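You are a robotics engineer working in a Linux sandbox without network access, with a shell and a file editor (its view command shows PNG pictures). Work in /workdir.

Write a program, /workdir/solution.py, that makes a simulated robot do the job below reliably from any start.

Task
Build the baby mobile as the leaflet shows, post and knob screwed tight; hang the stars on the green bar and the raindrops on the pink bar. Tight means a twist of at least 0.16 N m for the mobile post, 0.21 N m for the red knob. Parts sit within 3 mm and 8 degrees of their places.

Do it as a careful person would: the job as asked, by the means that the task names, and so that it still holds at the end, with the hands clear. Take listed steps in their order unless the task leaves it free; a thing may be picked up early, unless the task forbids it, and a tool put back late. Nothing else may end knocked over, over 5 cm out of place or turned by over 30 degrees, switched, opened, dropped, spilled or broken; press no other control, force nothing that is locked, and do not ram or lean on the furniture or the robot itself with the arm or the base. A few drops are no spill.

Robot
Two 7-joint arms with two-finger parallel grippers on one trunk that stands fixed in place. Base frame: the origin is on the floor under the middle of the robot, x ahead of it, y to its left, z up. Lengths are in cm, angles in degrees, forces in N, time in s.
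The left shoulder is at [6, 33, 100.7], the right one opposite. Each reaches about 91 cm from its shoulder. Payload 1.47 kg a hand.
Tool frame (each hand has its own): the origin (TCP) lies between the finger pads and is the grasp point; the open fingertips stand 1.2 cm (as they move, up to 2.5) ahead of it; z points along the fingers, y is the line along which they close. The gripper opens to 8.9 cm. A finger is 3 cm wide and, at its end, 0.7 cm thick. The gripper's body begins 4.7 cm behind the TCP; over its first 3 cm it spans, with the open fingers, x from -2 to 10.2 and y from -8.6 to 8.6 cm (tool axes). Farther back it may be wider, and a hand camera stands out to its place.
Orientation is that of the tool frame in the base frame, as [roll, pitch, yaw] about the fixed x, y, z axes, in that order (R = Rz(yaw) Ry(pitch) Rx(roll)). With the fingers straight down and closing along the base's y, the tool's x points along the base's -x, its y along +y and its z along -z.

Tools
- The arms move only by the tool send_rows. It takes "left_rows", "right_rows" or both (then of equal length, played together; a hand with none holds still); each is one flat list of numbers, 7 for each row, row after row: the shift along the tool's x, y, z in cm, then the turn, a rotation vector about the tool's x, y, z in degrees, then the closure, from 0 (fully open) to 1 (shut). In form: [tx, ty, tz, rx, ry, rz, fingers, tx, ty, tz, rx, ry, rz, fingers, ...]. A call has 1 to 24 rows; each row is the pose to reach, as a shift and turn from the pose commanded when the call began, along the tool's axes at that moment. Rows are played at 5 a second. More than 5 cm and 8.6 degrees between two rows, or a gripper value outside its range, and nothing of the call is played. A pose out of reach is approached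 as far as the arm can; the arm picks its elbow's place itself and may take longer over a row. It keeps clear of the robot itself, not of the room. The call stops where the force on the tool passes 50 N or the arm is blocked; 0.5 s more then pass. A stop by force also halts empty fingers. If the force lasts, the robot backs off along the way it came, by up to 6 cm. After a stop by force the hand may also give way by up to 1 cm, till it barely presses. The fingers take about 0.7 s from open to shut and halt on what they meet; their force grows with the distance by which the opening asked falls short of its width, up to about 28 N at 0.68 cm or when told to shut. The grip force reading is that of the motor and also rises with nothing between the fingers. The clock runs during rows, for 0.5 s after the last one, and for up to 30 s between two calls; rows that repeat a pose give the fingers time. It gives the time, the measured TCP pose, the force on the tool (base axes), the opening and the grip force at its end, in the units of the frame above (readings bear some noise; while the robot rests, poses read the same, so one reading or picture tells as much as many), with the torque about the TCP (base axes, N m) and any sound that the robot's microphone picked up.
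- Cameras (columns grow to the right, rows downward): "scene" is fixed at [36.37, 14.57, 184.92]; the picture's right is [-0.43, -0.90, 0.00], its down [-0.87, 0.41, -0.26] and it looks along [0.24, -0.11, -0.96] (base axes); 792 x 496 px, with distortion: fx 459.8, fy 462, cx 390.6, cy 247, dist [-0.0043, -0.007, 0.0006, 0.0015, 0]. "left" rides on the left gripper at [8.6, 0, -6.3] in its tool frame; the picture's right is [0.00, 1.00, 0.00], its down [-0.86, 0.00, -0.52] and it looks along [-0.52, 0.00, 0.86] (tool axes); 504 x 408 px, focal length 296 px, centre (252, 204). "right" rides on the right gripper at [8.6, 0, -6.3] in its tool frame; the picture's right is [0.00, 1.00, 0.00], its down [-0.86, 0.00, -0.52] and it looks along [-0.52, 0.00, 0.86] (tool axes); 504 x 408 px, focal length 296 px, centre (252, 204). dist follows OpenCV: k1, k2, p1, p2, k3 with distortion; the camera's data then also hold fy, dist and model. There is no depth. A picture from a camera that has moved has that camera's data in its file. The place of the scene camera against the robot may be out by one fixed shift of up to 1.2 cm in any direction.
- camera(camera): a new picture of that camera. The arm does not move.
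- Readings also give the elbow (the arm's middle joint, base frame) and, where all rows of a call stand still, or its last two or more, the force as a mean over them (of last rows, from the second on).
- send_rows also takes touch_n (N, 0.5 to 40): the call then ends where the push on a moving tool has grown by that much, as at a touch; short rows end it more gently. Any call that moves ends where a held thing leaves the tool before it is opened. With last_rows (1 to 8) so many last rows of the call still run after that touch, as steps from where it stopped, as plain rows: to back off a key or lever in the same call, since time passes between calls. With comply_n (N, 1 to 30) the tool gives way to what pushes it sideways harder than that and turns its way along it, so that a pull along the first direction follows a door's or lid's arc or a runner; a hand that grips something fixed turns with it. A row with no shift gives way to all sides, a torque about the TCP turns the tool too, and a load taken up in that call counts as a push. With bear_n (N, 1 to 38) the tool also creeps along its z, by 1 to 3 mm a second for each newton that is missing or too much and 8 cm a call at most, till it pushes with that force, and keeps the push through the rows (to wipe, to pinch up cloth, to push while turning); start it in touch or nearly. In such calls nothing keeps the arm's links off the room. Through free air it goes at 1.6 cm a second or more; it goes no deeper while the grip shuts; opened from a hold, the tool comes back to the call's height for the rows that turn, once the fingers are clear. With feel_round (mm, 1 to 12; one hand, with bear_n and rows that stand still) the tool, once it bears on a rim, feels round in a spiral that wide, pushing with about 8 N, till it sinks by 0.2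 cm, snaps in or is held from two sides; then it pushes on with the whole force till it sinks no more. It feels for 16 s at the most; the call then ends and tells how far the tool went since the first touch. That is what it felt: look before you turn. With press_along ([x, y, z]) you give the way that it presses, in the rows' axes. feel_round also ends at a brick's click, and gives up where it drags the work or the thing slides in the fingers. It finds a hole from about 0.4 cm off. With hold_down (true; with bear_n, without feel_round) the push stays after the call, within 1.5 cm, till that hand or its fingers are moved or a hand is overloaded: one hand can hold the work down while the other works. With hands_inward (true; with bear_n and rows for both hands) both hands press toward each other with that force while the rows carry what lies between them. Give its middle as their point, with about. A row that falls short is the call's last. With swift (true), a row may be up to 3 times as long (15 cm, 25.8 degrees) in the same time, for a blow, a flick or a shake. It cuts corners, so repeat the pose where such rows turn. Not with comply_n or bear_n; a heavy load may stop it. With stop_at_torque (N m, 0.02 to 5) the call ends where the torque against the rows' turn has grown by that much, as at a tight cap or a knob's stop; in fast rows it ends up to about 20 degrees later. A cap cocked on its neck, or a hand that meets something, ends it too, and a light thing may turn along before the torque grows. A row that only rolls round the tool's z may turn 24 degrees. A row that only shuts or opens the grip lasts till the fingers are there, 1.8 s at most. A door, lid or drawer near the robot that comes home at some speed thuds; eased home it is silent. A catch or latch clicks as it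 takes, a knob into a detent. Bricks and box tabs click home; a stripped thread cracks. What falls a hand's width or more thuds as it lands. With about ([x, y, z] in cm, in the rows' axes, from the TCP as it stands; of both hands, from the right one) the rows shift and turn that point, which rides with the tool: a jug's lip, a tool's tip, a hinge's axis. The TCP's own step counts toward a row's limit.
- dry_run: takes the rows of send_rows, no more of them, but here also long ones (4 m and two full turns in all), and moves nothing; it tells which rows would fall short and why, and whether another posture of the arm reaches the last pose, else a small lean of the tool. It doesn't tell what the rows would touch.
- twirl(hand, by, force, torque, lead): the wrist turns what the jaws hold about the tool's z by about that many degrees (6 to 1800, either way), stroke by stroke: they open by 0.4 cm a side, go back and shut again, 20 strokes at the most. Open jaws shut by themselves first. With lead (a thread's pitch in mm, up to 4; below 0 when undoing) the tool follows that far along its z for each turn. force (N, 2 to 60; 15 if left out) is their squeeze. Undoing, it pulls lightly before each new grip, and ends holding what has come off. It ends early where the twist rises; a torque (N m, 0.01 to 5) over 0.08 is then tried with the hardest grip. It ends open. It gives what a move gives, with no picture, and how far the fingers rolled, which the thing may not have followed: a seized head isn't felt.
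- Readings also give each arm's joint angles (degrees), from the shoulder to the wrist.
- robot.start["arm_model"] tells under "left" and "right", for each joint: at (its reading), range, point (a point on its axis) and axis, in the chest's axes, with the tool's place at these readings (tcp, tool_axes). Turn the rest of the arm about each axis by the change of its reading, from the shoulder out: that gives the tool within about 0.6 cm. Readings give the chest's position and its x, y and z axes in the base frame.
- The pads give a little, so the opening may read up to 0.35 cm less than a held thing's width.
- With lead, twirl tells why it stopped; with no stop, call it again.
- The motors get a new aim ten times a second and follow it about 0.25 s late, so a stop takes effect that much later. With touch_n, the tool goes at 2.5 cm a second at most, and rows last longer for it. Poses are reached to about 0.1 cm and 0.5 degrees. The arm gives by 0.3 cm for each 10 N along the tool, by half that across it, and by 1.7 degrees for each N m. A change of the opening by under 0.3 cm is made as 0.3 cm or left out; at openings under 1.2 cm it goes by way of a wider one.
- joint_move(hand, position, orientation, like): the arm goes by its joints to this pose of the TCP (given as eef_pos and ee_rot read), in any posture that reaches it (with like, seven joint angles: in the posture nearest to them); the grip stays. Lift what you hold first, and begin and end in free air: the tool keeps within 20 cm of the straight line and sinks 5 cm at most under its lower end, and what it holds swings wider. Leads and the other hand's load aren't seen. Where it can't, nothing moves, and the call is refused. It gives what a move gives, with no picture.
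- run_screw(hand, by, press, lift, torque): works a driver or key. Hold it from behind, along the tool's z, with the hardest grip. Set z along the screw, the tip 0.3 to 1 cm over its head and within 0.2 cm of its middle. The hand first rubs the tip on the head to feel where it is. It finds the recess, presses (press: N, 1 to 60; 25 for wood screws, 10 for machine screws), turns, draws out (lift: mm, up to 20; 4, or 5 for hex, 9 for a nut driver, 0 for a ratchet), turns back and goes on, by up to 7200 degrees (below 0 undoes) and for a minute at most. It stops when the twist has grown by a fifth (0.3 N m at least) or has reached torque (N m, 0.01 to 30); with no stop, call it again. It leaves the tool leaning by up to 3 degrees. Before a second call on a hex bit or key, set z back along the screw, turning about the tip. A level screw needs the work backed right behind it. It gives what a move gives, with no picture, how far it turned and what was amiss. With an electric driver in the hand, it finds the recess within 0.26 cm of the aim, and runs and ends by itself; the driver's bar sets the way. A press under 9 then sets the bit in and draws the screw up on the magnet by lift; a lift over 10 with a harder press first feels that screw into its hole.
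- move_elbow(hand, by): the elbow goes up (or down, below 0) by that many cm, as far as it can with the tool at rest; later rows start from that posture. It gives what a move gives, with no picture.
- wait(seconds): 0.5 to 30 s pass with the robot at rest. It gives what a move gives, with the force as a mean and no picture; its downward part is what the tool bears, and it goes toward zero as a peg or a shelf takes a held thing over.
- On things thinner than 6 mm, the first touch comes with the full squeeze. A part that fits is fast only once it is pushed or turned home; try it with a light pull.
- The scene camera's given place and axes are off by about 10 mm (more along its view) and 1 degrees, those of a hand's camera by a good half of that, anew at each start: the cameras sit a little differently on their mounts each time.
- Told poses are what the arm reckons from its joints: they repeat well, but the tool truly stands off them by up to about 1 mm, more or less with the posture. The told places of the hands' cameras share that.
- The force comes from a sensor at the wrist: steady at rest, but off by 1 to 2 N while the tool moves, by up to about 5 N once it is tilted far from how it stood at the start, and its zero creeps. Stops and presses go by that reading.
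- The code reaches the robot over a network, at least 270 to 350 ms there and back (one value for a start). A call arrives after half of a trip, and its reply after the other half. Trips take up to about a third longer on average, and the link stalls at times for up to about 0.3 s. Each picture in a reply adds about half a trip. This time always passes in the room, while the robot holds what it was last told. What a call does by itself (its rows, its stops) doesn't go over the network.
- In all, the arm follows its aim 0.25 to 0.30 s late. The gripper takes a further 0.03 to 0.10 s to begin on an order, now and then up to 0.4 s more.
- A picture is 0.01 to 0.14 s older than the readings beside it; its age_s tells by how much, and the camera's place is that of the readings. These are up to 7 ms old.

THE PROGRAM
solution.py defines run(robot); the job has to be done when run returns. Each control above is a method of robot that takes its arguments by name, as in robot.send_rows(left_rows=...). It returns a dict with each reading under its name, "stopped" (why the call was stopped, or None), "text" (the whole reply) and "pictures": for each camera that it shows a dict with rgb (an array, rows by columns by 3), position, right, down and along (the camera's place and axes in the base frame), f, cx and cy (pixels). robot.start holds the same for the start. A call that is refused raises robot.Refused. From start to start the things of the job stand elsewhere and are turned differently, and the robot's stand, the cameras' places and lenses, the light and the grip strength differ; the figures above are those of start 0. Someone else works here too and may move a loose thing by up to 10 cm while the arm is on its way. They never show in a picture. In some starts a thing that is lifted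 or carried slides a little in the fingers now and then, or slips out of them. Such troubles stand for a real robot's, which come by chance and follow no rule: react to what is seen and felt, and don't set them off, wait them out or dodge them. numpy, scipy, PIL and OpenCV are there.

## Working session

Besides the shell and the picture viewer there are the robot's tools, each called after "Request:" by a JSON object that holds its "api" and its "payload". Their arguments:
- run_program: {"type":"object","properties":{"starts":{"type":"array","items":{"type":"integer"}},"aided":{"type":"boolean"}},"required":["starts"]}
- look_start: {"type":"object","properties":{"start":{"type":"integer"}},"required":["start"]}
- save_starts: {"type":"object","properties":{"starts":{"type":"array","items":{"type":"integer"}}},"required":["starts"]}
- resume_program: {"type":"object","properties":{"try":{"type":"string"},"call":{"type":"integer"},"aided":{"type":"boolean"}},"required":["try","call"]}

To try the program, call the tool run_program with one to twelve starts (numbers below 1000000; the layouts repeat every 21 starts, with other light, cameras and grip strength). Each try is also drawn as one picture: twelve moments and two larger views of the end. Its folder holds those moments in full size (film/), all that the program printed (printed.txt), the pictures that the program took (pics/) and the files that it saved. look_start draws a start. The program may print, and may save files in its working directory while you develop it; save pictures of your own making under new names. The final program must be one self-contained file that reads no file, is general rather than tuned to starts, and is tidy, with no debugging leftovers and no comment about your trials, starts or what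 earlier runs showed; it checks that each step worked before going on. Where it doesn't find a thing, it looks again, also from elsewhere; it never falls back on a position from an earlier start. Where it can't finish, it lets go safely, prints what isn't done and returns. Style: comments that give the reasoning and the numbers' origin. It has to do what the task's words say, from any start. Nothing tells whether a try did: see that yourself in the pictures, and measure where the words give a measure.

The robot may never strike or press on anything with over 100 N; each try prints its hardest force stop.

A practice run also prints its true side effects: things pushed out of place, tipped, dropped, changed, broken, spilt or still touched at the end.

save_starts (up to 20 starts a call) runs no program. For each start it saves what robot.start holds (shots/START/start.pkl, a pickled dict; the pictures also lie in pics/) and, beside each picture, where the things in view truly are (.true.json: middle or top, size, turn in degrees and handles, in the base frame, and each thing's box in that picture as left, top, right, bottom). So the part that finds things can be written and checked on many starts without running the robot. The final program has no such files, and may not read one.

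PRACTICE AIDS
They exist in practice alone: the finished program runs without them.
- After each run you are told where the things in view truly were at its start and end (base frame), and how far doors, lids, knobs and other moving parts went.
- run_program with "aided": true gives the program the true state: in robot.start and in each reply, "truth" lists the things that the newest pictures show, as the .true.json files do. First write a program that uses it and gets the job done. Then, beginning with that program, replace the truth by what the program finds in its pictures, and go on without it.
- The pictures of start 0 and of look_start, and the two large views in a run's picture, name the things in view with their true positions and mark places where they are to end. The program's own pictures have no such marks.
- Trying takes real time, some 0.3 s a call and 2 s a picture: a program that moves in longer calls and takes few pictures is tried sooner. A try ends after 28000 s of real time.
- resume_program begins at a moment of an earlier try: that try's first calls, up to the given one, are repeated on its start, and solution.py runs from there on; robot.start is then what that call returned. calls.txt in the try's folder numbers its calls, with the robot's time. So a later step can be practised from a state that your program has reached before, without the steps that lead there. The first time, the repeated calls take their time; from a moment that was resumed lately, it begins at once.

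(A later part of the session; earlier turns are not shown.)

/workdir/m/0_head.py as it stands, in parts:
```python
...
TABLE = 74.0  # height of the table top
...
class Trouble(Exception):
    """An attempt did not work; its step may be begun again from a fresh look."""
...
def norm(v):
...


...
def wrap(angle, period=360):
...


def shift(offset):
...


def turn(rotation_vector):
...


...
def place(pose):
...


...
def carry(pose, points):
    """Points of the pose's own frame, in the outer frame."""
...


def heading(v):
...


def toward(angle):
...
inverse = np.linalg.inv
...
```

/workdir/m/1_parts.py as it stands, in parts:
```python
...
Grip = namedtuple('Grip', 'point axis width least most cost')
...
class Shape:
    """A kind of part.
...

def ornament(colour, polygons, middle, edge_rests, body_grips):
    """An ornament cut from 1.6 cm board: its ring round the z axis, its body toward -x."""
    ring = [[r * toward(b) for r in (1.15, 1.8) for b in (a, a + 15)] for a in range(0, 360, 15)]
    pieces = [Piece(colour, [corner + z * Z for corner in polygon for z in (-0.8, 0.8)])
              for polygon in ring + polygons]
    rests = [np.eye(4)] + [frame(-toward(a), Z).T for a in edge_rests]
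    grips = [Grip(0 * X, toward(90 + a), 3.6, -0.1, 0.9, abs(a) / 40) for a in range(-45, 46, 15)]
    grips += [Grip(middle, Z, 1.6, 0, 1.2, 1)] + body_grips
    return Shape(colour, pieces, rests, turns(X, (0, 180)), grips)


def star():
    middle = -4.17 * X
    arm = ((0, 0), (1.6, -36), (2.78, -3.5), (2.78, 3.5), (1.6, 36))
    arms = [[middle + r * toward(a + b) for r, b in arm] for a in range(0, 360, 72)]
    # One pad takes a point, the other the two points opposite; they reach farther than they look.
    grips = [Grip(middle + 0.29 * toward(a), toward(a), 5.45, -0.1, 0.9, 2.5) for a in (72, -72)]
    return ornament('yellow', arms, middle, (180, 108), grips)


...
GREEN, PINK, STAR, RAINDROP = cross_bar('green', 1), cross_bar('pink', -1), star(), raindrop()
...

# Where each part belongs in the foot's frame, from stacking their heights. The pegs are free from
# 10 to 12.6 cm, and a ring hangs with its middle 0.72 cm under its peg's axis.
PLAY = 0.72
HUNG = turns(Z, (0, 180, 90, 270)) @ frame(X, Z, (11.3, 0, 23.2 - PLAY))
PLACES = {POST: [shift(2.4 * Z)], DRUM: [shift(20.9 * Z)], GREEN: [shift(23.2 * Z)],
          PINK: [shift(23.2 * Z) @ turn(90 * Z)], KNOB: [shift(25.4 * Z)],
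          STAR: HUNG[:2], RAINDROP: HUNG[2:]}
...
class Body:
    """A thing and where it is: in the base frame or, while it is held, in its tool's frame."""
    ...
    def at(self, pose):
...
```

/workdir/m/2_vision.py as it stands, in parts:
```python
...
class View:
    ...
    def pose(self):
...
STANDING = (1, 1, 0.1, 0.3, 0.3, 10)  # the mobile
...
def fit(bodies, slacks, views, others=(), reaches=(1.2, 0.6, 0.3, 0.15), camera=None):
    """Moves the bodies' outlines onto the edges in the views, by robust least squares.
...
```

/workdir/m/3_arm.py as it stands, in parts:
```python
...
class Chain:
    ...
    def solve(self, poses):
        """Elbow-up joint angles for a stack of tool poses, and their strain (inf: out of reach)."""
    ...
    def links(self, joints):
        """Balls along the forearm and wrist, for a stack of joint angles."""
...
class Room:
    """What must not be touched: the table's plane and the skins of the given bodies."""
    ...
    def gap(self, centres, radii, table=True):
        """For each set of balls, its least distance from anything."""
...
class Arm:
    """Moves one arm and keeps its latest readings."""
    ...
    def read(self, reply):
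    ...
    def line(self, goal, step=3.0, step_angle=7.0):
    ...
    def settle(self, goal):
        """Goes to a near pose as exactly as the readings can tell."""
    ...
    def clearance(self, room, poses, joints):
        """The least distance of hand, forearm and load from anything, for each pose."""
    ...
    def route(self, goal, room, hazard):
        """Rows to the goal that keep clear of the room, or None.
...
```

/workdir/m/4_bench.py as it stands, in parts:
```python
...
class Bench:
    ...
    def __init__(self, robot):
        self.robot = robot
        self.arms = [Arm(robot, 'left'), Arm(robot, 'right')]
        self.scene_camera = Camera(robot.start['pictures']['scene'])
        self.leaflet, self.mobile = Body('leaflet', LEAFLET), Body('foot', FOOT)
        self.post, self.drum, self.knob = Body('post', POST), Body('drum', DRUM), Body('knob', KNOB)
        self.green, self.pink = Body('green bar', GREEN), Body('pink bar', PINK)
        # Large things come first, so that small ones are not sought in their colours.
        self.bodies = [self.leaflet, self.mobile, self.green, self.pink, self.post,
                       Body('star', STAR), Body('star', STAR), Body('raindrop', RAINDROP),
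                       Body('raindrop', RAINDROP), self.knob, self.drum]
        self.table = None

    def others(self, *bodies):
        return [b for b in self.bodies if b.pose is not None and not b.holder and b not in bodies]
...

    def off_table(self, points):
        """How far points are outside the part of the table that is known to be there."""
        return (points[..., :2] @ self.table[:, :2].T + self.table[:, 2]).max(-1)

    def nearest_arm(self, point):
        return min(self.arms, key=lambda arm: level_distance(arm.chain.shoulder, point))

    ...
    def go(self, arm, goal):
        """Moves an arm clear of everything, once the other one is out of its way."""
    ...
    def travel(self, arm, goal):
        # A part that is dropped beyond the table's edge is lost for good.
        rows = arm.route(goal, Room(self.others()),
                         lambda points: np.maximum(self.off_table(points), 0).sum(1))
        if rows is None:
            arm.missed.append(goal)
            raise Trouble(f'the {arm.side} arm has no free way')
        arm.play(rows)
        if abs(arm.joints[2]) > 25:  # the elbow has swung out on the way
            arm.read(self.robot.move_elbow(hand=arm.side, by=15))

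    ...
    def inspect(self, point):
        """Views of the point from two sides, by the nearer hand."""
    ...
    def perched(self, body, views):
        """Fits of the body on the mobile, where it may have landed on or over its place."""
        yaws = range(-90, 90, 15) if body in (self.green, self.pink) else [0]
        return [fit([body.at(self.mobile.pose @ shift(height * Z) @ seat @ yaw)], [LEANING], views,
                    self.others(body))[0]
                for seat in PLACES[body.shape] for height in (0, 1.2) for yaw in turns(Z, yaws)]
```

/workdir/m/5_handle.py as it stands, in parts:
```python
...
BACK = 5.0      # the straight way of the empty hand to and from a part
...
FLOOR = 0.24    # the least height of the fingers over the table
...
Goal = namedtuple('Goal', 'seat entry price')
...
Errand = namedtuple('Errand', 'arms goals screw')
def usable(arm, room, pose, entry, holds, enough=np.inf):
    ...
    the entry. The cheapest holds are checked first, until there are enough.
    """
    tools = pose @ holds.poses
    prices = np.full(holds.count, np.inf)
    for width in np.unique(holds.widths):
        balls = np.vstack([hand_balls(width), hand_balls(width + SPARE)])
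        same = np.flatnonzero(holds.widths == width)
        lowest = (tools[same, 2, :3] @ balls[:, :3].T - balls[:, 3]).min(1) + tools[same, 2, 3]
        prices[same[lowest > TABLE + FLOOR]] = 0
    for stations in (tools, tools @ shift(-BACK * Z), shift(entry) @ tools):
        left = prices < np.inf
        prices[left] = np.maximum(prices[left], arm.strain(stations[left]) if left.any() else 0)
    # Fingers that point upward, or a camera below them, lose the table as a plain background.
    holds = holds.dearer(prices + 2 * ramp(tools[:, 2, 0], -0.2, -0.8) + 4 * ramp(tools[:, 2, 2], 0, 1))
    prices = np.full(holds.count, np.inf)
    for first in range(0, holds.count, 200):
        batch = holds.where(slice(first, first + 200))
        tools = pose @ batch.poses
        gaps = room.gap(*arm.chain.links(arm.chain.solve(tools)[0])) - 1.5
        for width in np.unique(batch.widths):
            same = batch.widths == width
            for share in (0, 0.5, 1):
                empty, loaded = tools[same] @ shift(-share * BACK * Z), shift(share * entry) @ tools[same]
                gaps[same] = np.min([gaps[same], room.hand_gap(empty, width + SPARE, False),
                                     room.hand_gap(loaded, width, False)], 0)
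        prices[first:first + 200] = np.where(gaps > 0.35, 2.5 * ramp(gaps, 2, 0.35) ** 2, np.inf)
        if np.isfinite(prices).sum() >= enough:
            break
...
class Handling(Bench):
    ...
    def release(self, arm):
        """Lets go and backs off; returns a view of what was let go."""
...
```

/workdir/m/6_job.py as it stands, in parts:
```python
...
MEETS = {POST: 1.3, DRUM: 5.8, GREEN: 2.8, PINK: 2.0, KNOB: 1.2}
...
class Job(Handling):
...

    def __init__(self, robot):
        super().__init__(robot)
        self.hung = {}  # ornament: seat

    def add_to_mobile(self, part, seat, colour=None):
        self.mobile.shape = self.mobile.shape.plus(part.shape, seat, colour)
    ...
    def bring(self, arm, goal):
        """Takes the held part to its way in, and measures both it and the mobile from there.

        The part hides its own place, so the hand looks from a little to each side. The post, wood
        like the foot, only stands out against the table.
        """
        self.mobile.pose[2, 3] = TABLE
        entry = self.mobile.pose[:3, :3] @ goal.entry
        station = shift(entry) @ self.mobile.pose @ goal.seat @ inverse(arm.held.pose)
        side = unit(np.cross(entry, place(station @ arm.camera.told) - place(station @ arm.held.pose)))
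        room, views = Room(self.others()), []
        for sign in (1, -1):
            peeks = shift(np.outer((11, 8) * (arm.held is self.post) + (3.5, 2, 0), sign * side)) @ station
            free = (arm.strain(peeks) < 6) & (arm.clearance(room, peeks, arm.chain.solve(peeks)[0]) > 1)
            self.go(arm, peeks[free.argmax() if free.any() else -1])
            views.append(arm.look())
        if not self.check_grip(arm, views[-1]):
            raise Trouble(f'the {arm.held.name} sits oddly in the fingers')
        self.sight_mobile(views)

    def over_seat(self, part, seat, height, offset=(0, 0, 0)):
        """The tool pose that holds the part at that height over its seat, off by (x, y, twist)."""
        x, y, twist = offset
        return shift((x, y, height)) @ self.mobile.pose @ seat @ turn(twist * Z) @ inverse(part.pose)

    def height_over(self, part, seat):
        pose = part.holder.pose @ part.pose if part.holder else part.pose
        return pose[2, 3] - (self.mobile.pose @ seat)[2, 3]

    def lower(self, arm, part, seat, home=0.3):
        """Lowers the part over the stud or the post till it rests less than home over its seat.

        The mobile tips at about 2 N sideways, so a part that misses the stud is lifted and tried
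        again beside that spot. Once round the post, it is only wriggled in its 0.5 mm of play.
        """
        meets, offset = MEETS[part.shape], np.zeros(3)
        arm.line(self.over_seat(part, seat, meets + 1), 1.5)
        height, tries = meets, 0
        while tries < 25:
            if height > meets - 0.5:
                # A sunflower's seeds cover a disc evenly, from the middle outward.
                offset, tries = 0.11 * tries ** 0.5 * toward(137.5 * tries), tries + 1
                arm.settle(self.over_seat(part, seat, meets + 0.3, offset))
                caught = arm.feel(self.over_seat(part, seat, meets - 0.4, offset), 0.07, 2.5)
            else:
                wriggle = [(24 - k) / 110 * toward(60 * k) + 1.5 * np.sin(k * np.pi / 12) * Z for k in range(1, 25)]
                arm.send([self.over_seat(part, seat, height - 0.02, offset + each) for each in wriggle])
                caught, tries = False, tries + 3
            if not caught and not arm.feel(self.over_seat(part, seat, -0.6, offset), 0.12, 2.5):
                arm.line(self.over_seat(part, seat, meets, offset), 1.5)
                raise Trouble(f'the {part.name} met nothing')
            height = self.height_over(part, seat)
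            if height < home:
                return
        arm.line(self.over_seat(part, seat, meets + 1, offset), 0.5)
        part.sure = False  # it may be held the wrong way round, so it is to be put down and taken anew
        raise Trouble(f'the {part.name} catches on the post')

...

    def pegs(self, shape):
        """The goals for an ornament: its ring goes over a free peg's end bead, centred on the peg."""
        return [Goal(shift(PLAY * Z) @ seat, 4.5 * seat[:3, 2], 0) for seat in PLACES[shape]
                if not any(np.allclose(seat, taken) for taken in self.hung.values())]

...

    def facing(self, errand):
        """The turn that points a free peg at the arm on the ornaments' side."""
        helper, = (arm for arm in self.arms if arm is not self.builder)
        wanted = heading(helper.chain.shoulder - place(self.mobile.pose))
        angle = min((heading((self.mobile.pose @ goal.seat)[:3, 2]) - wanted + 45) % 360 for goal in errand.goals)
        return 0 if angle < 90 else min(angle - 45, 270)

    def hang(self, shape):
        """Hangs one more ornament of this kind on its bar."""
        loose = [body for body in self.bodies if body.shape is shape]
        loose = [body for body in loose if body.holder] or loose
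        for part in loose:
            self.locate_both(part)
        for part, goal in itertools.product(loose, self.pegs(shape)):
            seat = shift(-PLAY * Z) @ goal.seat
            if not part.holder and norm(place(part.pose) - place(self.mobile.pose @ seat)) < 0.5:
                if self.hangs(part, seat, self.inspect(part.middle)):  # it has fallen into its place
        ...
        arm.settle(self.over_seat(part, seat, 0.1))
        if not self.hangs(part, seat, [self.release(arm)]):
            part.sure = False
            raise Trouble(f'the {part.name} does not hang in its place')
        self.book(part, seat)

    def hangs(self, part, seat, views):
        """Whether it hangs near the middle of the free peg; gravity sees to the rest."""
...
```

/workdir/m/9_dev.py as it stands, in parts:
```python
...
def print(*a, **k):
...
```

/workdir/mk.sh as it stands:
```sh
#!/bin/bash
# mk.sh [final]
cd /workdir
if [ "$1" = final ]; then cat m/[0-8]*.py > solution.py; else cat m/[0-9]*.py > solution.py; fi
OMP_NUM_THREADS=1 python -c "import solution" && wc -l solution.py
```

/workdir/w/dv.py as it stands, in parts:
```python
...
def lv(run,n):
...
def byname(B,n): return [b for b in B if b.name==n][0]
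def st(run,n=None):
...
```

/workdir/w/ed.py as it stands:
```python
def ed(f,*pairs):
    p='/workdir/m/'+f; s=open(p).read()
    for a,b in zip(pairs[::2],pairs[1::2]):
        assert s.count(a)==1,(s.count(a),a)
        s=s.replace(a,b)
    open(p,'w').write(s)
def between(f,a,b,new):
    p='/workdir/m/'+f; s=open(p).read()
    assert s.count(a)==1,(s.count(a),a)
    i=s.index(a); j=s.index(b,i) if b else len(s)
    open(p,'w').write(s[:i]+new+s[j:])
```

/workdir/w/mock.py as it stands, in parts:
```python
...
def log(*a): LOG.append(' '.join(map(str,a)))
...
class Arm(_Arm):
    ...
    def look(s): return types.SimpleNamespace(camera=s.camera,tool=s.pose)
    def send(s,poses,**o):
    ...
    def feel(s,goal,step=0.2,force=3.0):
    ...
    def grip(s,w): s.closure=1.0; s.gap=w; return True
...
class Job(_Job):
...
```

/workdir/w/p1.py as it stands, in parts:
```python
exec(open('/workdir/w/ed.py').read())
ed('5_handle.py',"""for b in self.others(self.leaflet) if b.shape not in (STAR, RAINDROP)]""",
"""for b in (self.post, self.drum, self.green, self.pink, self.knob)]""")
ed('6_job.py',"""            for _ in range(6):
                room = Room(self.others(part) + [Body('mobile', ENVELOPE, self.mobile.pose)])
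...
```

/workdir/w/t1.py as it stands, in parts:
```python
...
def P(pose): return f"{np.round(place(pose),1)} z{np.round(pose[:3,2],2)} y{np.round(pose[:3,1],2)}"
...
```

```bash
cd /workdir; cat > w/al2.py <<'E'
exec(open('/workdir/w/dv.py').read())
import re
num=r'\[([^\]]*)\]'
def a(s): return np.array(s.split(),float)
out=[]
for f in sorted(glob.glob('/workdir/runs/027_start*/log.txt')):
    run=f.split('/')[3]
    for l in open(f):
        if '  mobile ' in l:
            m=re.findall(num,l); mob=a(m[1]); merr=a(m[3]) if len(m)>3 else None; nm=int(m[0].split()[0])
        if 'fetched' in l:
            m=re.findall(num,l); tool=a(m[1])
        if 'misfit star' in l or 'misfit raindrop' in l:
            m=re.findall(num,l); n=int(m[0].split()[0])
            if len(m)<4 or n-nm>12: continue
            mis=a(m[1]); err=a(m[3]); yaw=float(l.split('tyaw')[1].split()[0])
            d=tool[:2]-mob[:2]
            u=max([np.array([np.cos(t),np.sin(t)]) for t in np.radians(yaw+np.arange(4)*90)],key=lambda c:c@d)
            al=-(err[:2]-merr[:2])@u
            v,B=lv(run,n); M=byname(B,'foot'); name=l.split()[3]
            part=max([b for b in B if b.name==name],key=lambda b:b.pose[2,3])
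            seat=min(PLACES[part.shape],key=lambda s:norm(place(M.pose@s)-place(part.pose)))
            sh=GREEN if name=='star' else PINK
            others=[b for b in B if b is not M and b is not part]
            res=[]
            # local: the end of the bar only
            end=[p for p in sh.pieces if p.colour!='hole']
            bp=M.pose@PLACES[sh][0]
            rest=Body('m',Shape('mask',[p for p in M.shape.pieces if not (carry(inverse(PLACES[sh][0]),p.centre[None])[0].round(2).tolist() in [q.centre.round(2).tolist() for q in sh.pieces])]),M.pose)
            for slack in ((1,1,1,1,1,3),(1,1,1,0.3,0.3,3)):
                r=fit([Body('bar',sh,bp),part.at(M.pose@seat@shift(-0.2*X))],[slack,(0.5,0.5,0.5,8,8,8)],[v],others+[rest])
                e=inverse(r[0].body.pose@inverse(PLACES[sh][0])@seat)@r[1].body.pose
                res.append(place(e))
            print(run[9:],name,'true %.2f old %.2f'%(al,mis[2]),np.round(res[0],2),np.round(res[1],2),'%.2f %.2f'%(r[0].support,r[1].support))
            out.append((al,mis[2],res[0][2],res[1][2]))
o=np.array(out); d=o[:,1:]-o[:,:1]; print(d.mean(0),d.std(0))
E
OMP_NUM_THREADS=1 python w/al2.py
```

```text
63 star true 0.10 old -0.02 [-0.25 -0.   -0.23] [-0.28 -0.   -0.27] 0.72 0.91
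63 star true 0.10 old 0.12 [-0.08 -0.06  0.22] [-0.13 -0.04  0.09] 0.44 0.86
63 raindrop true 0.07 old -0.10 [-0.59 -0.01 -0.4 ] [-0.51 -0.01 -0.34] 0.83 0.93
63 raindrop true -0.16 old -0.19 [-0.08 -0.15 -0.62] [-0.08 -0.15 -0.62] 0.83 0.83
65 star true 0.03 old -0.11 [-0.28 -0.01 -0.3 ] [-0.29 -0.01 -0.31] 0.68 0.91
65 star true 0.21 old -0.18 [-0.27 -0.03 -0.36] [-0.28 -0.04 -0.4 ] 0.71 0.90
65 raindrop true 0.13 old -0.11 [-0.4  -0.02 -0.46] [-0.42 -0.02 -0.48] 0.84 0.95
65 raindrop true -0.02 old -0.08 [-0.09  0.07 -0.45] [-0.09  0.07 -0.45] 0.80 0.82
67 star true -0.00 old -0.09 [-0.19  0.   -0.26] [-0.24 -0.01 -0.32] 0.66 0.89
67 star true -0.00 old -0.23 [-0.23 -0.   -0.26] [-0.26 -0.01 -0.32] 0.72 0.78
67 raindrop true 0.10 old 0.11 [-0.2  -0.17 -0.25] [-0.23 -0.2  -0.36] 0.85 0.88
67 raindrop true 0.10 old 0.13 [-0.24  0.18 -0.27] [-0.25  0.19 -0.36] 0.81 0.83
73 star true 0.02 old -0.07 [-0.24  0.   -0.21] [-0.25  0.   -0.23] 0.69 0.90
74 star true 0.04 old -0.03 [-0.19 -0.05 -0.02] [-0.22 -0.05 -0.05] 0.68 0.90
74 star true -0.05 old -0.10 [ 0.05 -0.08  0.13] [ 0.02 -0.06  0.05] 0.63 0.90
74 raindrop true 0.14 old 0.02 [-0.33 -0.09 -0.3 ] [-0.35 -0.1  -0.33] 0.85 0.95
74 raindrop true 0.11 old 0.15 [-0.15  0.14 -0.24] [-0.15  0.14 -0.25] 0.75 0.89
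75 star true -0.07 old -0.08 [-0.19  0.01 -0.16] [-0.22  0.01 -0.2 ] 0.76 0.93
75 star true 0.05 old -0.02 [-0.19  0.01 -0.19] [-0.21  0.02 -0.24] 0.52 0.85
75 raindrop true 0.07 old -0.05 [-0.29  0.   -0.27] [-0.3   0.   -0.29] 0.88 0.94
75 raindrop true 0.07 old 0.19 [-0.16  0.15 -0.19] [-0.18  0.16 -0.28] 0.79 0.87
77 star true 0.21 old 0.10 [-0.21  0.01 -0.1 ] [-0.23  0.   -0.12] 0.68 0.93
77 star true 0.02 old -0.09 [-0.23 -0.04 -0.24] [-0.25 -0.04 -0.26] 0.75 0.92
77 raindrop true 0.13 old 0.12 [-0.05 -0.05 -0.37] [-0.05 -0.05 -0.37] 0.62 0.87
77 raindrop true -0.09 old -0.04 [-0.2   0.21 -0.44] [-0.2   0.2  -0.43] 0.75 0.85
81 star true 0.17 old -0.16 [-0.18 -0.03 -0.01] [-0.19 -0.04 -0.06] 0.63 0.87
81 star true 0.00 old -0.35 [-0.24  0.03 -0.81] [-0.26  0.03 -0.84] 0.61 0.87
81 raindrop true 0.09 old -0.17 [-0.6  -0.04 -0.45] [-0.44 -0.04 -0.31] 0.83 0.92
81 raindrop true -0.28 old -0.40 [-0.24  0.06 -0.65] [-0.23  0.05 -0.58] 0.74 0.89
81 raindrop true 0.11 old -0.08 [-0.27  0.12 -0.19] [-0.25  0.1  -0.13] 0.86 0.88
82 star true 0.06 old 0.02 [-0.2  -0.02 -0.5 ] [-0.2  -0.02 -0.51] 0.74 0.93
82 star true 0.08 old -0.01 [-0.2  -0.02 -0.19] [-0.2  -0.02 -0.19] 0.58 0.88
82 raindrop true 0.15 old 0.03 [-0.49 -0.01 -0.22] [-0.46 -0.01 -0.2 ] 0.87 0.94
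82 raindrop true 0.23 old 0.22 [-0.19 -0.04  0.04] [-0.21 -0.06 -0.03] 0.77 0.92
83 star true 0.12 old -0.06 [-0.18  0.04 -0.09] [-0.22  0.04 -0.16] 0.69 0.89
83 star true 0.13 old 0.01 [-0.2   0.02 -0.06] [-0.17  0.01 -0.08] 0.68 0.93
83 raindrop true 0.26 old -0.01 [-0.6  -0.01 -0.31] [-0.5  -0.01 -0.23] 0.85 0.94
83 raindrop true 0.07 old -0.02 [-0.42 -0.01 -0.42] [-0.44 -0.   -0.46] 0.86 0.94
[-0.11 -0.33 -0.35] [0.11 0.19 0.17]
```

```bash
cd /workdir; cat > w/al3.py <<'E'
exec(open('/workdir/w/dv.py').read())
import re
num=r'\[([^\]]*)\]'
def a(s): return np.array(s.split(),float)
out=[]
for f in sorted(glob.glob('/workdir/runs/027_start*/log.txt')):
    run=f.split('/')[3]; true=[]
    ns=sorted(int(x.split('_')[-1][:-4]) for x in glob.glob(f'/workdir/runs/{run}/view_*.pkl'))
    for l in open(f):
        if '  mobile ' in l:
            m=re.findall(num,l); mob=a(m[1]); merr=a(m[3]) if len(m)>3 else None; nm=int(m[0].split()[0])
        if 'fetched' in l:
            m=re.findall(num,l); tool=a(m[1])
        if 'misfit star' in l or 'misfit raindrop' in l:
            m=re.findall(num,l); n=int(m[0].split()[0])
            if len(m)<4 or n-nm>12: continue
            mis=a(m[1]); err=a(m[3]); yaw=float(l.split('tyaw')[1].split()[0])
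            d=tool[:2]-mob[:2]
            u=max([np.array([np.cos(t),np.sin(t)]) for t in np.radians(yaw+np.arange(4)*90)],key=lambda c:c@d)
            true.append(-(err[:2]-merr[:2])@u)
        if '] turn_mobile' in l and true:
            n=int(l[1:].split()[0]); j=st(run,n)
            k=[x for x in ns if x>n][:2]; V=[lv(run,x)[0] for x in k]
            bare=Shape('wood',[p for p in j.mobile.shape.pieces if p.colour!='mask'])
            pose=fit([j.mobile],[STANDING],V,j.others(j.mobile))[0].body.pose
            parts=[p.at(pose@s@shift(-0.2*X)) for p,s in j.hung.items()]
            for (p,s),t,q in zip(j.hung.items(),true,parts):
                o=j.others(j.mobile)+[Body('m',bare,pose)]+[x for x in parts if x is not q]
                res=[]
                for slack in ((0.5,0.5,0.3,8,8,8),(0.5,0.5,0.03,3,3,8)):
                    r,=fit([q],[slack],V,o)
                    res.append(place(inverse(pose@s)@r.body.pose))
                ang=[round(wrap(heading((pose@s)[:3,2])-heading(v.tool[:3,0]))) for v in V]
                print(run[9:],p.name,'true %.2f'%t,np.round(res[0],2),np.round(res[1],2),'%.2f %d'%(r.support,r.good),ang,np.round(place(pose)[2],2))
                out.append((t,res[0][2],res[1][2]))
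o=np.array(out); d=o[:,1:]-o[:,:1]; print(d.mean(0),d.std(0))
E
OMP_NUM_THREADS=1 python w/al3.py
```

```text
63 star true 0.10 [-0.19 -0.04  0.03] [-0.2  -0.03  0.13] 0.50 20 [-154, 26] 74.08
63 star true 0.10 [-0.25 -0.04  0.27] [-0.2  -0.03  0.18] 0.83 86 [175, -5] 74.13
63 star true 0.10 [-0.26 -0.08  0.32] [-0.2  -0.08  0.21] 0.77 78 [-5, 175] 74.13
63 raindrop true 0.07 [-0.06  0.   -0.06] [-0.18 -0.01 -0.  ] 0.93 164 [-95, 85] 74.13
65 star true 0.03 [-0.15 -0.08  0.12] [-0.19 -0.06  0.15] 0.89 179 [-88, 92] 74.05
65 star true 0.03 [-0.04 -0.04  0.15] [-0.18 -0.05  0.25] 0.78 153 [92, -87] 74.06
65 star true 0.21 [-0.   -0.17  0.08] [-0.18 -0.12  0.19] 0.82 164 [-88, 93] 74.06
65 star true 0.03 [-0.29 -0.08  0.34] [-0.2  -0.07  0.2 ] 0.72 75 [3, -177] 74.09
65 star true 0.21 [-0.13 -0.09  0.19] [-0.2  -0.1   0.29] 0.79 81 [-177, 3] 74.09
65 raindrop true 0.13 [-0.07  0.06  0.07] [-0.19  0.11  0.16] 0.86 170 [-87, 93] 74.09
67 star true -0.00 [-0.29  0.03  0.18] [-0.21  0.03  0.21] 0.72 40 [-26, 154] 74.04
67 star true -0.00 [-0.21 -0.01  0.13] [-0.2   0.02  0.21] 0.70 34 [155, -25] 74.0
67 star true -0.00 [-0.16 -0.06  0.06] [-0.2  -0.06  0.15] 0.66 38 [-25, 155] 74.0
67 raindrop true 0.10 [-0.05 -0.04  0.06] [-0.19 -0.01  0.15] 0.78 137 [-115, 65] 74.0
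73 star true 0.02 [-0.11 -0.02  0.06] [-0.19 -0.01  0.12] 0.88 150 [-59, 122] 74.1
73 star true 0.02 [-0.19 -0.06 -0.03] [-0.2  -0.06 -0.03] 0.89 144 [-118, 62] 74.1
73 star true 0.02 [-0.08 -0.12 -0.03] [-0.18 -0.12  0.03] 0.84 155 [123, -57] 74.03
74 star true 0.04 [-0.11 -0.    0.01] [-0.19  0.02  0.05] 0.93 120 [-48, 132] 74.13
74 star true 0.04 [-0.15  0.11  0.14] [-0.2   0.08  0.21] 0.69 24 [161, -19] 74.1
74 star true -0.05 [-0.18  0.06  0.04] [-0.2   0.08  0.1 ] 0.63 25 [-19, 161] 74.1
74 raindrop true 0.14 [-0.09 -0.02  0.08] [-0.18 -0.03  0.15] 0.81 159 [-109, 71] 74.1
75 star true -0.07 [-0.06  0.16  0.05] [-0.18  0.14  0.12] 0.92 175 [-104, 76] 74.32
75 star true -0.07 [-0.04  0.01  0.08] [-0.19  0.04  0.12] 0.86 100 [137, -43] 74.39
75 star true 0.05 [-0.03 -0.02  0.05] [-0.19 -0.03  0.12] 0.87 98 [-43, 137] 74.39
75 raindrop true 0.07 [-0.06  0.02  0.04] [-0.19 -0.02  0.1 ] 0.87 117 [-133, 47] 74.39
77 star true 0.21 [-0.09  0.08  0.14] [-0.19  0.05  0.18] 0.83 100 [-142, 38] 74.12
77 star true 0.21 [-0.17  0.04 -0.16] [-0.2   0.03 -0.17] 0.64 42 [159, -21] 74.14
77 star true 0.02 [-0.21 -0.04  0.19] [-0.2  -0.04  0.22] 0.66 32 [-21, 159] 74.14
77 raindrop true 0.13 [-0.05  0.01  0.01] [-0.18 -0.    0.09] 0.82 156 [-111, 69] 74.14
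81 star true 0.17 [-0.01  0.08  0.09] [-0.18  0.05  0.16] 0.83 157 [-121, 59] 74.1
81 star true 0.17 [-0.27  0.03  0.1 ] [-0.2   0.03 -0.  ] 0.88 85 [175, -5] 74.13
81 star true 0.00 [-0.32  0.05  0.31] [-0.2   0.05  0.13] 0.88 86 [-5, 175] 74.13
81 raindrop true 0.09 [-0.03 -0.13  0.03] [-0.17 -0.11  0.14] 0.79 164 [-95, 85] 74.13
82 star true 0.06 [-0.07  0.1   0.01] [-0.2   0.06  0.04] 0.59 41 [-153, 27] 74.1
82 star true 0.06 [-0.24  0.11  0.34] [-0.2   0.11  0.28] 0.82 82 [177, -3] 74.16
82 star true 0.08 [-0.25  0.13  0.31] [-0.2   0.13  0.23] 0.86 88 [-3, 177] 74.16
82 raindrop true 0.15 [-0.06 -0.05  0.05] [-0.18 -0.04  0.13] 0.81 161 [-93, 87] 74.16
83 star true 0.12 [-0.07  0.12  0.07] [-0.19  0.07  0.12] 0.80 123 [-134, 46] 74.06
83 star true 0.12 [-0.16  0.11  0.12] [-0.2   0.11  0.14] 0.77 33 [162, -18] 74.11
83 star true 0.13 [-0.16  0.21  0.22] [-0.2   0.21  0.28] 0.74 36 [-18, 162] 74.11
83 raindrop true 0.26 [-0.04  0.01  0.09] [-0.18 -0.02  0.19] 0.78 147 [-108, 72] 74.11
[0.03 0.06] [0.14 0.12]
```

```bash
cd /workdir; cp -r m w/m_027; cat > w/p2.py <<'E'
exec(open('/workdir/w/ed.py').read())
ed('1_parts.py',
"def ornament(colour, polygons, middle, edge_rests, body_grips):","def ornament(colour, polygons, middle, edge_rests, body_grips=()):",
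"    grips += [Grip(middle, Z, 1.6, 0, 1.2, 1)] + body_grips\n","    grips += [Grip(middle, Z, 1.6, 0, 1.2, 1), *body_grips]\n",
"""    # One pad takes a point, the other the two points opposite; they reach farther than they look.
    grips = [Grip(middle + 0.29 * toward(a), toward(a), 5.45, -0.1, 0.9, 2.5) for a in (72, -72)]
    return ornament('yellow', arms, middle, (180, 108), grips)
""","""    # Its points are farther apart than a pad is wide, so the body's edge gives no firm grip.
    return ornament('yellow', arms, middle, (180, 108))
""",
"""# Where each part belongs in the foot's frame, from stacking their heights. The pegs are free from
# 10 to 12.6 cm, and a ring hangs with its middle 0.72 cm under its peg's axis.
""","""# Where each part belongs in the foot's frame, from stacking their heights. The leaflet shows each
# ring midway between the bar's end and the bead; its middle hangs 0.72 cm under the peg's axis.
""",
"(11.3, 0, 23.2 - PLAY)","(11.26, 0, 23.2 - PLAY)")
ed('4_bench.py',
"""        # A part that is dropped beyond the table's edge is lost for good.
        rows = arm.route(goal, Room(self.others()),
                         lambda points: np.maximum(self.off_table(points), 0).sum(1))
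""","""        rows = arm.route(goal, Room(self.others()), lambda points: self.hazard(points).sum(1))
""",
"""    def nearest_arm(self, point):""","""    def hazard(self, points):
        \"\"\"A price for having a part over these points: what falls off the table is lost for good.\"\"\"
        return np.maximum(self.off_table(points) + 8, 0)

    def nearest_arm(self, point):""")
between('6_job.py',"        meets, offset = MEETS[part.shape], np.zeros(3)\n","        arm.line(self.over_seat(part, seat, meets + 1, offset), 0.5)",
'''        self.mobile.pose[2, 3] = TABLE
        meets, offset = MEETS[part.shape], np.zeros(3)
        height, tries, wriggles = meets, 0, 0
        while tries < 45 and wriggles < 8:
            if height > meets - 0.5:
                # A sunflower's seeds cover a disc evenly; a thread is caught from 0.8 mm off.
                offset = 0.07 * tries ** 0.5 * toward(137.5 * tries)
                arm.settle(self.over_seat(part, seat, meets + (0.3 if tries else 0.8), offset))
                caught = arm.feel(self.over_seat(part, seat, meets - 0.4, offset), 0.07, 2.5)
                tries += 1
            else:
                wriggle = [(24 - k) / 110 * toward(60 * k) + 1.5 * np.sin(k * np.pi / 12) * Z
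                           for k in range(1, 25)]
                arm.send([self.over_seat(part, seat, height - 0.02, offset + each) for each in wriggle])
                caught, wriggles = False, wriggles + 1
            if not caught and not arm.feel(self.over_seat(part, seat, -0.6, offset), 0.12, 2.5):
                arm.line(self.over_seat(part, seat, meets, offset), 1.5)
                raise Trouble(f'the {part.name} met nothing')
            height = self.height_over(part, seat)
            if height > meets + 0.15:  # it has slid down between the pads
                part.pose = shift((meets - height) * arm.pose[2, :3]) @ part.pose
            # Lower than a notch is deep, a part is only held askew and settles once it is let go.
            if height < home or wriggles > 3 and height < 0.65:
                return
''')
between('6_job.py',"    def pegs(self, shape):","    def facing(self, errand):",
'''    def pegs(self, shape, angle=0):
        """The goals for an ornament, priced for the mobile turned by that angle.

        The ring goes over a free peg's end bead, centred on the peg.
        """
        pose = self.mobile.pose @ turn(-angle * Z)
        return [Goal(shift(PLAY * Z) @ seat, 4.5 * seat[:3, 2],
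                     0.5 * self.hazard(place(pose @ seat @ shift(4.5 * Z))))
                for seat in PLACES[shape] if not any(np.allclose(seat, taken) for taken in self.hung.values())]

    def choose_ornament(self, loose):
        """The one to hang next, and the angle by which the mobile has to be turned for it."""
        options = []
        for angle, part in itertools.product(range(0, 271, 30), loose):
            mobile = self.mobile.at(self.mobile.pose @ turn(-angle * Z))
            errand = Errand(self.arms, self.pegs(part.shape, angle), False)
            plan = self.plan(part, errand, Room(self.others(part, self.mobile) + [mobile]), mobile.pose)
            if plan:
                options.append((plan[2].prices[0] + 2.5 * (angle > 0) + angle / 200, part, angle))
        return min(options, key=lambda option: option[0], default=(0, loose[0], self.facing(errand)))[1:]

''')
ed('6_job.py',
"place(self.mobile.pose @ seat)) < 0.5:","place(self.mobile.pose @ seat)) < 1:",
"""        if not self.hangs(part, seat, [self.release(arm)]):
            part.sure = False
""","""        # The view along the peg is a poor judge of depth, so a doubt is settled from above.
        if not (self.hangs(part, seat, [self.release(arm)]) or self.hangs(part, seat, self.inspect(part.middle))):
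            part.sure = False
""")
E
python w/p2.py && ./mk.sh && (OMP_NUM_THREADS=1 python w/mock.py 0 2 4 6 8 10 12 14 16 18 20 > w/m0.txt 2>&1 & OMP_NUM_THREADS=1 python w/mock.py 1 3 5 7 9 11 13 15 17 19 > w/m1.txt 2>&1; wait); cat w/m0.txt w/m1.txt
```

```text
2286 solution.py
Still running in the background as job /tmp/bash_jobs.1000/e316ffa0fad0 (pid 7634).
```

```bash
cd /workdir; cat w/m0.txt w/m1.txt | cut -c1-600
```

```text
#0 cpu 47 rows 1281: aside knob l [62 48] 0; aside post l [60 55] 0; turn 60; turn 180; turn 90; turn 180
#2 cpu 64 rows 1490: aside green bar l [65 45] 0; aside pink bar l [65 52] 0; aside post l [68 38] 0; foot [65 18]; aside knob l [75 42] 0; aside drum l [68 -8] 0; turn 90; turn 180; turn 90; turn 180
#4 cpu 59 rows 1482: aside green bar l [65 40] 0; aside pink bar l [65 32] 0; aside post l [65 48] 0; foot [62  9]; aside knob l [65 25] 0; aside knob l [65 35] 0; turn 30; turn 180; turn 90; turn 180
#6 cpu 53 rows 1493: foot [62  9]; push pink bar [88 13]; aside pink bar l [58 52] 0; aside post l [65 35] 0; aside knob l [58 35] 0; turn 90; turn 180; turn 90; turn 180
#8 cpu 54 rows 1560: aside green bar l [60 28] 0; aside drum l [62 38] 0; foot [57  0]; push pink bar [80 10]; aside post r [62 20] 0; aside knob l [62 28] 0; turn 90; turn 180; turn 90; turn 180
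#10 cpu 105 rows 1235: aside star l [50 70] 0; aside raindrop l [40 70] 0; aside post l [55 60] 0; turn 90; turn 180;   TROUBLE hang the left arm has no free way ['bring', 'go', 'travel']; turn 90;   TROUBLE hang the left arm has no free way ['turn_mobile', 'turn_mobile', 'hover', 'go', 'travel']; turn 90
#12 cpu 62 rows 1396: aside green bar l [62 45] 0; aside pink bar l [62 52] 0; foot [64 15]; aside post l [62 35] 0; turn 30; turn 180; turn 90; turn 180
#14 cpu 54 rows 1496: aside green bar l [62 28] 0; aside post l [62 35] 0; foot [58  2]; aside pink bar l [65 42] 0; aside drum r [62 20] 0; turn 90; turn 180; turn 90; turn 180
#16 cpu 35 rows 1277: foot [59  3]; aside post l [62 50] 0; turn 60; turn 180; turn 90; turn 180
#18 cpu 43 rows 1285: foot [59  3]; aside post l [60 58] 1; aside post l [60 58] 0; aside knob l [65 30] 0; turn 90; turn 90; turn 180
#20 cpu 41 rows 1362: foot [61  7]; aside post l [55 48] 0; aside knob l [65 35] 0; turn 90; turn 180; turn 90; turn 180
#1 cpu 61 rows 1230: aside post l [62 55] 0; aside knob l [65 30] 0; turn 90; turn 90; turn 180
#3 cpu 59 rows 1331: foot [55 -3]; aside post r [62 22] 1; aside post l [65 30] 0; turn 90; turn 180; turn 90; turn 180
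#5 cpu 56 rows 1312: aside raindrop r [ 65 -35] 0; aside post l [60 58] 1; aside post l [60 55] 0; turn 90; turn 180; turn 90; turn 180
#7 cpu 52 rows 1220: aside post l [65 42] 0; foot [57 -0]; turn 210; turn 90; turn 180
#9 cpu 38 rows 1266: foot [60  5]; aside knob l [62 50] 0; aside post l [58 58] 0; turn 60; turn 90; turn 180
#11 cpu 65 rows 1477: aside green bar l [60 45] 0; foot [56 -1]; aside post l [60 52] 1; aside post l [60 52] 0; aside knob l [62 25] 0; turn 60; turn 180; turn 90; turn 180
#13 cpu 56 rows 1415: aside green bar l [62 32] 0; aside pink bar l [62 40] 0; foot [59  3]; aside knob r [62 25] 0; aside post r [62 18] 0; turn 30; turn 180; turn 90; turn 180
#15 cpu 57 rows 1381: foot [61  7]; aside pink bar l [65 38] 0; aside drum l [72 35] 0; aside post l [72 45] 0; turn 60; turn 180; turn 90; turn 180
#17 cpu 51 rows 1256: aside post l [60 58] 1; aside post l [60 55] 0; aside knob l [65 32] 0; turn 60; turn 90; turn 180
#19 cpu 47 rows 1282: aside post l [58 58] 0; foot [60  5]; aside knob l [65 32] 0; turn 60; turn 90; turn 180
```

View /workdir/w/mock10.jpg

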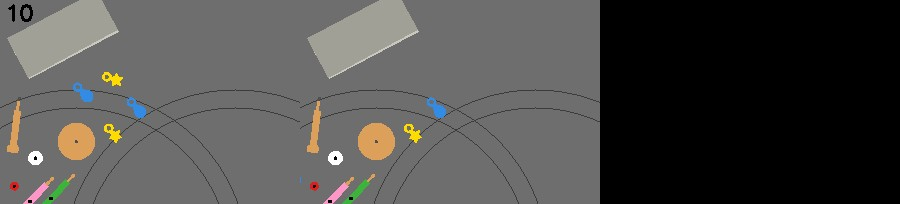

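```bash
cd /workdir; cat w/t1.py; cat w/lay.py; grep -n "STEP\|choose\|fetched\|turn_mobile\|TROUBLE" runs/027_start73/log.txt | cut -c1-170 | head -40
```

```text
exec(open('/workdir/w/mock.py').read())
from builtins import print
def job_of(seed):
    r=Robot(); r.seed=seed; r.start=pickle.load(open(f'/workdir/shots/{seed%21}/start.pkl','rb')); r.rows=0; r.rng=np.random.default_rng(seed); r.drops=0
    j=Job(r); j.survey(); return j
def P(pose): return f"{np.round(place(pose),1)} z{np.round(pose[:3,2],2)} y{np.round(pose[:3,1],2)}"
if 't1' in sys.argv[0]:
  for seed,name in ((11,'post'),(5,'post'),(18,'post'),(6,'pink'),(8,'pink'),(3,'post')):
    j=job_of(seed); b=getattr(j,name); print(seed,name,b.middle,[round(level_distance(b.middle,a.chain.shoulder)) for a in j.arms])
    for arm in j.arms:
        for tag,room in (('all',Room(j.others(b))),('noleaf',Room(j.others(b,j.leaflet))),('empty',Room([]))):
            h=j.ways_to_take(arm,b,room,holds_of(b.shape)); print('  ',arm.side,tag,h.count,h.prices[:1],P(b.pose@h.poses[0]) if h.count else '')
exec(open('/workdir/w/dev.py').read())
import json
COL=dict(wood=(90,160,220),white=(255,255,255),shade=(255,255,255),green=(60,180,60),pink=(200,150,255),red=(30,30,220),yellow=(0,220,255),blue=(230,140,50),paper=(190,200,200),steel=(80,80,80),hole=(0,0,0),mask=(150,160,160))
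def top(B,title='',s=3.4):
    im=np.full((int(85*s),int(125*s),3),110,np.uint8)
    px=lambda P:np.int32(np.c_[(65-P[:,1])*s,(115-P[:,0])*s])
    for y in(33,-33):
        for r in(64.5,72): cv2.circle(im,tuple(px(np.array([[6,y]]))[0].tolist()),int(r*s),(60,60,60),1)
    for b in B:
        for p in b.shape.pieces: cv2.fillConvexPoly(im,cv2.convexHull(px(carry(b.pose,p.corners))),COL[p.colour])
    cv2.putText(im,title,(5,20),0,.7,(0,0,0),2); return im
def layout(st): return truth_bodies(json.load(open(f'/workdir/shots/{st}/pics/000_scene.true.json'))['things'])
if __name__=='__main__' and 'lay' in sys.argv[0]:
    sheet([top(layout(s),str(s)) for s in range(21)],4,'w/a.jpg')
1:[0 0s] === STEP 0 survey 
13:[47 92s] === STEP 1 find_rest 
15:[47 92s] === STEP 2 place_foot 
17:[47 92s] === STEP 3 make_room 
41:[102 227s] === STEP 4 screw post 0.16
59:[146 313s]   fetched left goal tool [56.08 33.18 94.91] [180.    0.4   0.6] in hand [ 0.18  0.   18.51] [179.6   0.  -90. ]
119:[256 486s] === STEP 5 stack drum
126:[274 520s]   fetched left goal tool [55.97 33.34 96.29] [180.    0.1   2.2] in hand [ 0.01 -0.    1.34] [-179.9    0.1   30. ]
135:[291 555s] === STEP 6 stack green bar
142:[309 584s]   fetched left goal tool [49.52 33.1  99.74] [180.  -14.9   1.7] in hand [5.67 0.   4.1 ] [180.  -14.9  -0. ]
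151:[325 614s] === STEP 7 stack pink bar
158:[342 640s]   fetched left goal tool [55.83 39.   99.16] [-180.     0.2  -87.6] in hand [5.76 0.   1.97] [180.    0.2  -0. ]
167:[359 672s] === STEP 8 screw knob 0.21
175:[377 700s]   fetched left goal tool [ 56.1   33.29 101.5 ] [180.    0.2  17.3] in hand [-0.01 -0.    2.07] [-179.8    0.1   60. ]
264:[532 944s] === STEP 9 hang 
265:[532 944s]   choose star [49.94 70.05 74.78] 90
266:[532 944s]    slow choose_ornament 9
267:[532 944s] turn_mobile 90.00
278:[578 1030s]   fetched left goal tool [53.8  20.04 97.25] [  0.  -89.9 -98.5] in hand [-0.01  0.    2.02] [180.   -0.1   0. ]
286:[598 1070s] === STEP 10 hang 
287:[598 1070s]   choose star [59.76 18.37 74.75] 0
294:[616 1100s]   fetched left goal tool [57.44 46.63 92.72] [ 32.8 -55.2  53.5] in hand [2.62 1.   4.17] [169.8 -28.7  20.6]
298:[617 1116s] TROUBLE the star slipped out of the fingers < send < play < travel < go < bring < hang
303:[619 1120s] === STEP 10 hang 
309:[651 1186s]   choose star [54.24 22.12 94.01] 60
310:[651 1186s]    slow choose_ornament 32
311:[651 1186s] turn_mobile 60.00
317:[681 1269s] TROUBLE the star is not where it was < sight < take < fetch < hang
321:[682 1273s] === STEP 10 hang 
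326:[701 1315s]   choose star [45.9  28.75 94.15] 120
327:[701 1315s]    slow choose_ornament 21
328:[701 1315s] turn_mobile 120.00
334:[731 1392s] TROUBLE the star is not where it was < sight < take < fetch < hang
338:[732 1396s] === STEP 10 hang 
342:[741 1413s]   choose star [57.56 44.07 93.89] 60
343:[741 1413s]    slow choose_ornament 16
344:[741 1413s] turn_mobile 60.00
350:[771 1482s] TROUBLE the star is not where it was < sight < take < fetch < hang
354:[772 1486s] === STEP 10 hang 
369:[865 1696s] TROUBLE the star is nowhere to be seen < find < locate_both < hang
```

```bash
cd /workdir; cat > w/p3.py <<'E'
exec(open('/workdir/w/ed.py').read())
ed('4_bench.py',
"        self.table = None\n","        self.table = None\n        self.hung = {}  # ornament: seat\n",
"""    def off_table(self, points):""","""    def free_seats(self, shape):
        return [seat for seat in PLACES[shape] if not any(np.allclose(seat, s) for s in self.hung.values())]

    def off_table(self, points):""",
"for seat in PLACES[body.shape] for height","for seat in self.free_seats(body.shape) for height")
ed('6_job.py',
"""    def __init__(self, robot):
        super().__init__(robot)
        self.hung = {}  # ornament: seat

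""","",
"                for seat in PLACES[shape] if not any(np.allclose(seat, taken) for taken in self.hung.values())]","                for seat in self.free_seats(shape)]")
E
python w/p3.py; ./mk.sh; cat > w/r1.py <<'E'
exec(open('/workdir/w/t1.py').read())
_route=Arm.route
def route(s,goal,room,hz):
    t=time.process_time(); r=_route(s,goal,room,hz); dt=time.process_time()-t
    if r is None or dt>3:
        print('route',r is not None,round(dt,1),P(s.pose),'->',P(goal),np.round(s.joints),np.round(s.chain.solve(goal[None])[0][0]),s.held and s.held.name)
        if r is None:
            print('  ends',s.clearance(room,np.array([s.pose,goal]),np.array([s.joints,s.chain.solve(goal[None])[0][0]])))
            print('  again',[_route(s,goal,room,hz) is not None for _ in range(4)])
    return r
Arm.route=route
print_=print
import builtins
_go=go
def quiet(*a,**k): pass
for s in sys.argv[1:]: go(int(s))
E
OMP_NUM_THREADS=1 python w/r1.py 10 2>&1 | cut -c1-400
```

```text
2286 solution.py
Done: looking round.
Done: finding the parts.
Done: placing the foot.
Done: making room.
Done: screwing the post tight.
Done: stacking the drum.
Done: stacking the green bar.
Done: stacking the pink bar.
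Done: screwing the knob tight.
Done: hanging the first star.
route False 12.8 [60.8 18.6 82.2] z[ 0.4   0.59 -0.71] y[ 0.83 -0.56  0.  ] -> [57.7 51.3 95.7] z[ 0.18 -0.71  0.68] y[-0.97  0.    0.26] [ 17.  31.  13. 108. -65.  60. 129.] [ -43.   70.   -0.   75.   99.  139. -109.] star
  ends [1.37 1.08]
  again [False, True, True, True]
Trying again, since the left arm has no free way.
route True 10.1 [60.8 18.6 87.2] z[ 0.4   0.59 -0.71] y[ 0.83 -0.56  0.  ] -> [57.7 51.3 95.7] z[ 0.18 -0.71  0.68] y[-0.97  0.    0.26] [ 16.  25.  15. 108. -61.  62. 124.] [ -43.   70.   -0.   75.   99.  139. -109.] star
Done: hanging the second star.
route False 5.1 [54.8 50.4 92. ] z[ 0.18 -0.71  0.68] y[-0.97  0.    0.26] -> [ 56.   33.2 104.8] z[ 0.  0. -1.] y[-0.64 -0.77  0.  ] [ -41.   72.   -4.   78.   96.  143. -116.] [ -0.   4.  -0.  99.  -0.  77. -40.] None
  ends [-2.63  2.27]
  again [False, False, False, False]
Trying again, since the left arm has no free way.
Done: hanging the first raindrop.
Done: hanging the second raindrop.
Done: the last check.
#10 cpu 134 rows 1247: aside star l [50 70] 0; aside raindrop l [40 70] 0; aside post l [55 60] 0; turn 90; turn 180;   TROUBLE hang the left arm has no free way ['bring', 'go', 'travel'];   slow hang 45; turn 90;   TROUBLE hang the left arm has no free way ['turn_mobile', 'turn_mobile', 'hover', 'go', 'travel'];   slow hang 30; turn 90
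```

```bash
cd /workdir; cat > w/p4.py <<'E'
exec(open('/workdir/w/ed.py').read())
ed('5_handle.py',
"""        prices[same[lowest > TABLE + FLOOR]] = 0
""","""        prices[same[lowest > TABLE + FLOOR]] = 0
    prices[tools[:, 2, 2] > 0.3] = np.inf  # the wrist would hang down to the table
""",
"""        gaps = room.gap(*arm.chain.links(arm.chain.solve(tools)[0])) - 1.5
""","""        gaps = np.min([room.gap(*arm.chain.links(arm.chain.solve(each)[0])) - spare for each, spare
                       in ((tools, 1.5), (tools @ shift(-BACK * Z), 0.5), (shift(entry) @ tools, 0.5))], 0)
""")
E
python w/p4.py; ./mk.sh; cat > w/r2.py <<'E'
exec(open('/workdir/w/mock.py').read())
_fetch=Job.fetch
def fetch(s,body,errand):
    if body.shape in (STAR,RAINDROP):
        p=s.plan(body,errand,Room(s.others(body)))
        if p:
            t=s.mobile.pose@p[1].seat@p[2].poses[0]
            log(f'<{body.name[0]} {p[0].side[0]} {p[2].prices[0]:.1f} hz{p[1].price:.1f} peg{heading((s.mobile.pose@p[1].seat)[:3,2]):.0f} up{t[2,2]:.2f} w{p[2].widths[0]}>')
        else: log('<none>')
    return _fetch(s,body,errand)
Job.fetch=fetch
for s in sys.argv[1:]: go(int(s))
E
(OMP_NUM_THREADS=1 python w/r2.py 10 0 2 4 6 8 12 14 16 18 20 > w/m0.txt 2>&1 & OMP_NUM_THREADS=1 python w/r2.py 1 3 5 7 9 11 13 15 17 19 > w/m1.txt 2>&1; wait); cat w/m0.txt w/m1.txt
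```

```text
2288 solution.py
Still running in the background as job /tmp/bash_jobs.1000/666125fbc9a0 (pid 7744).
```

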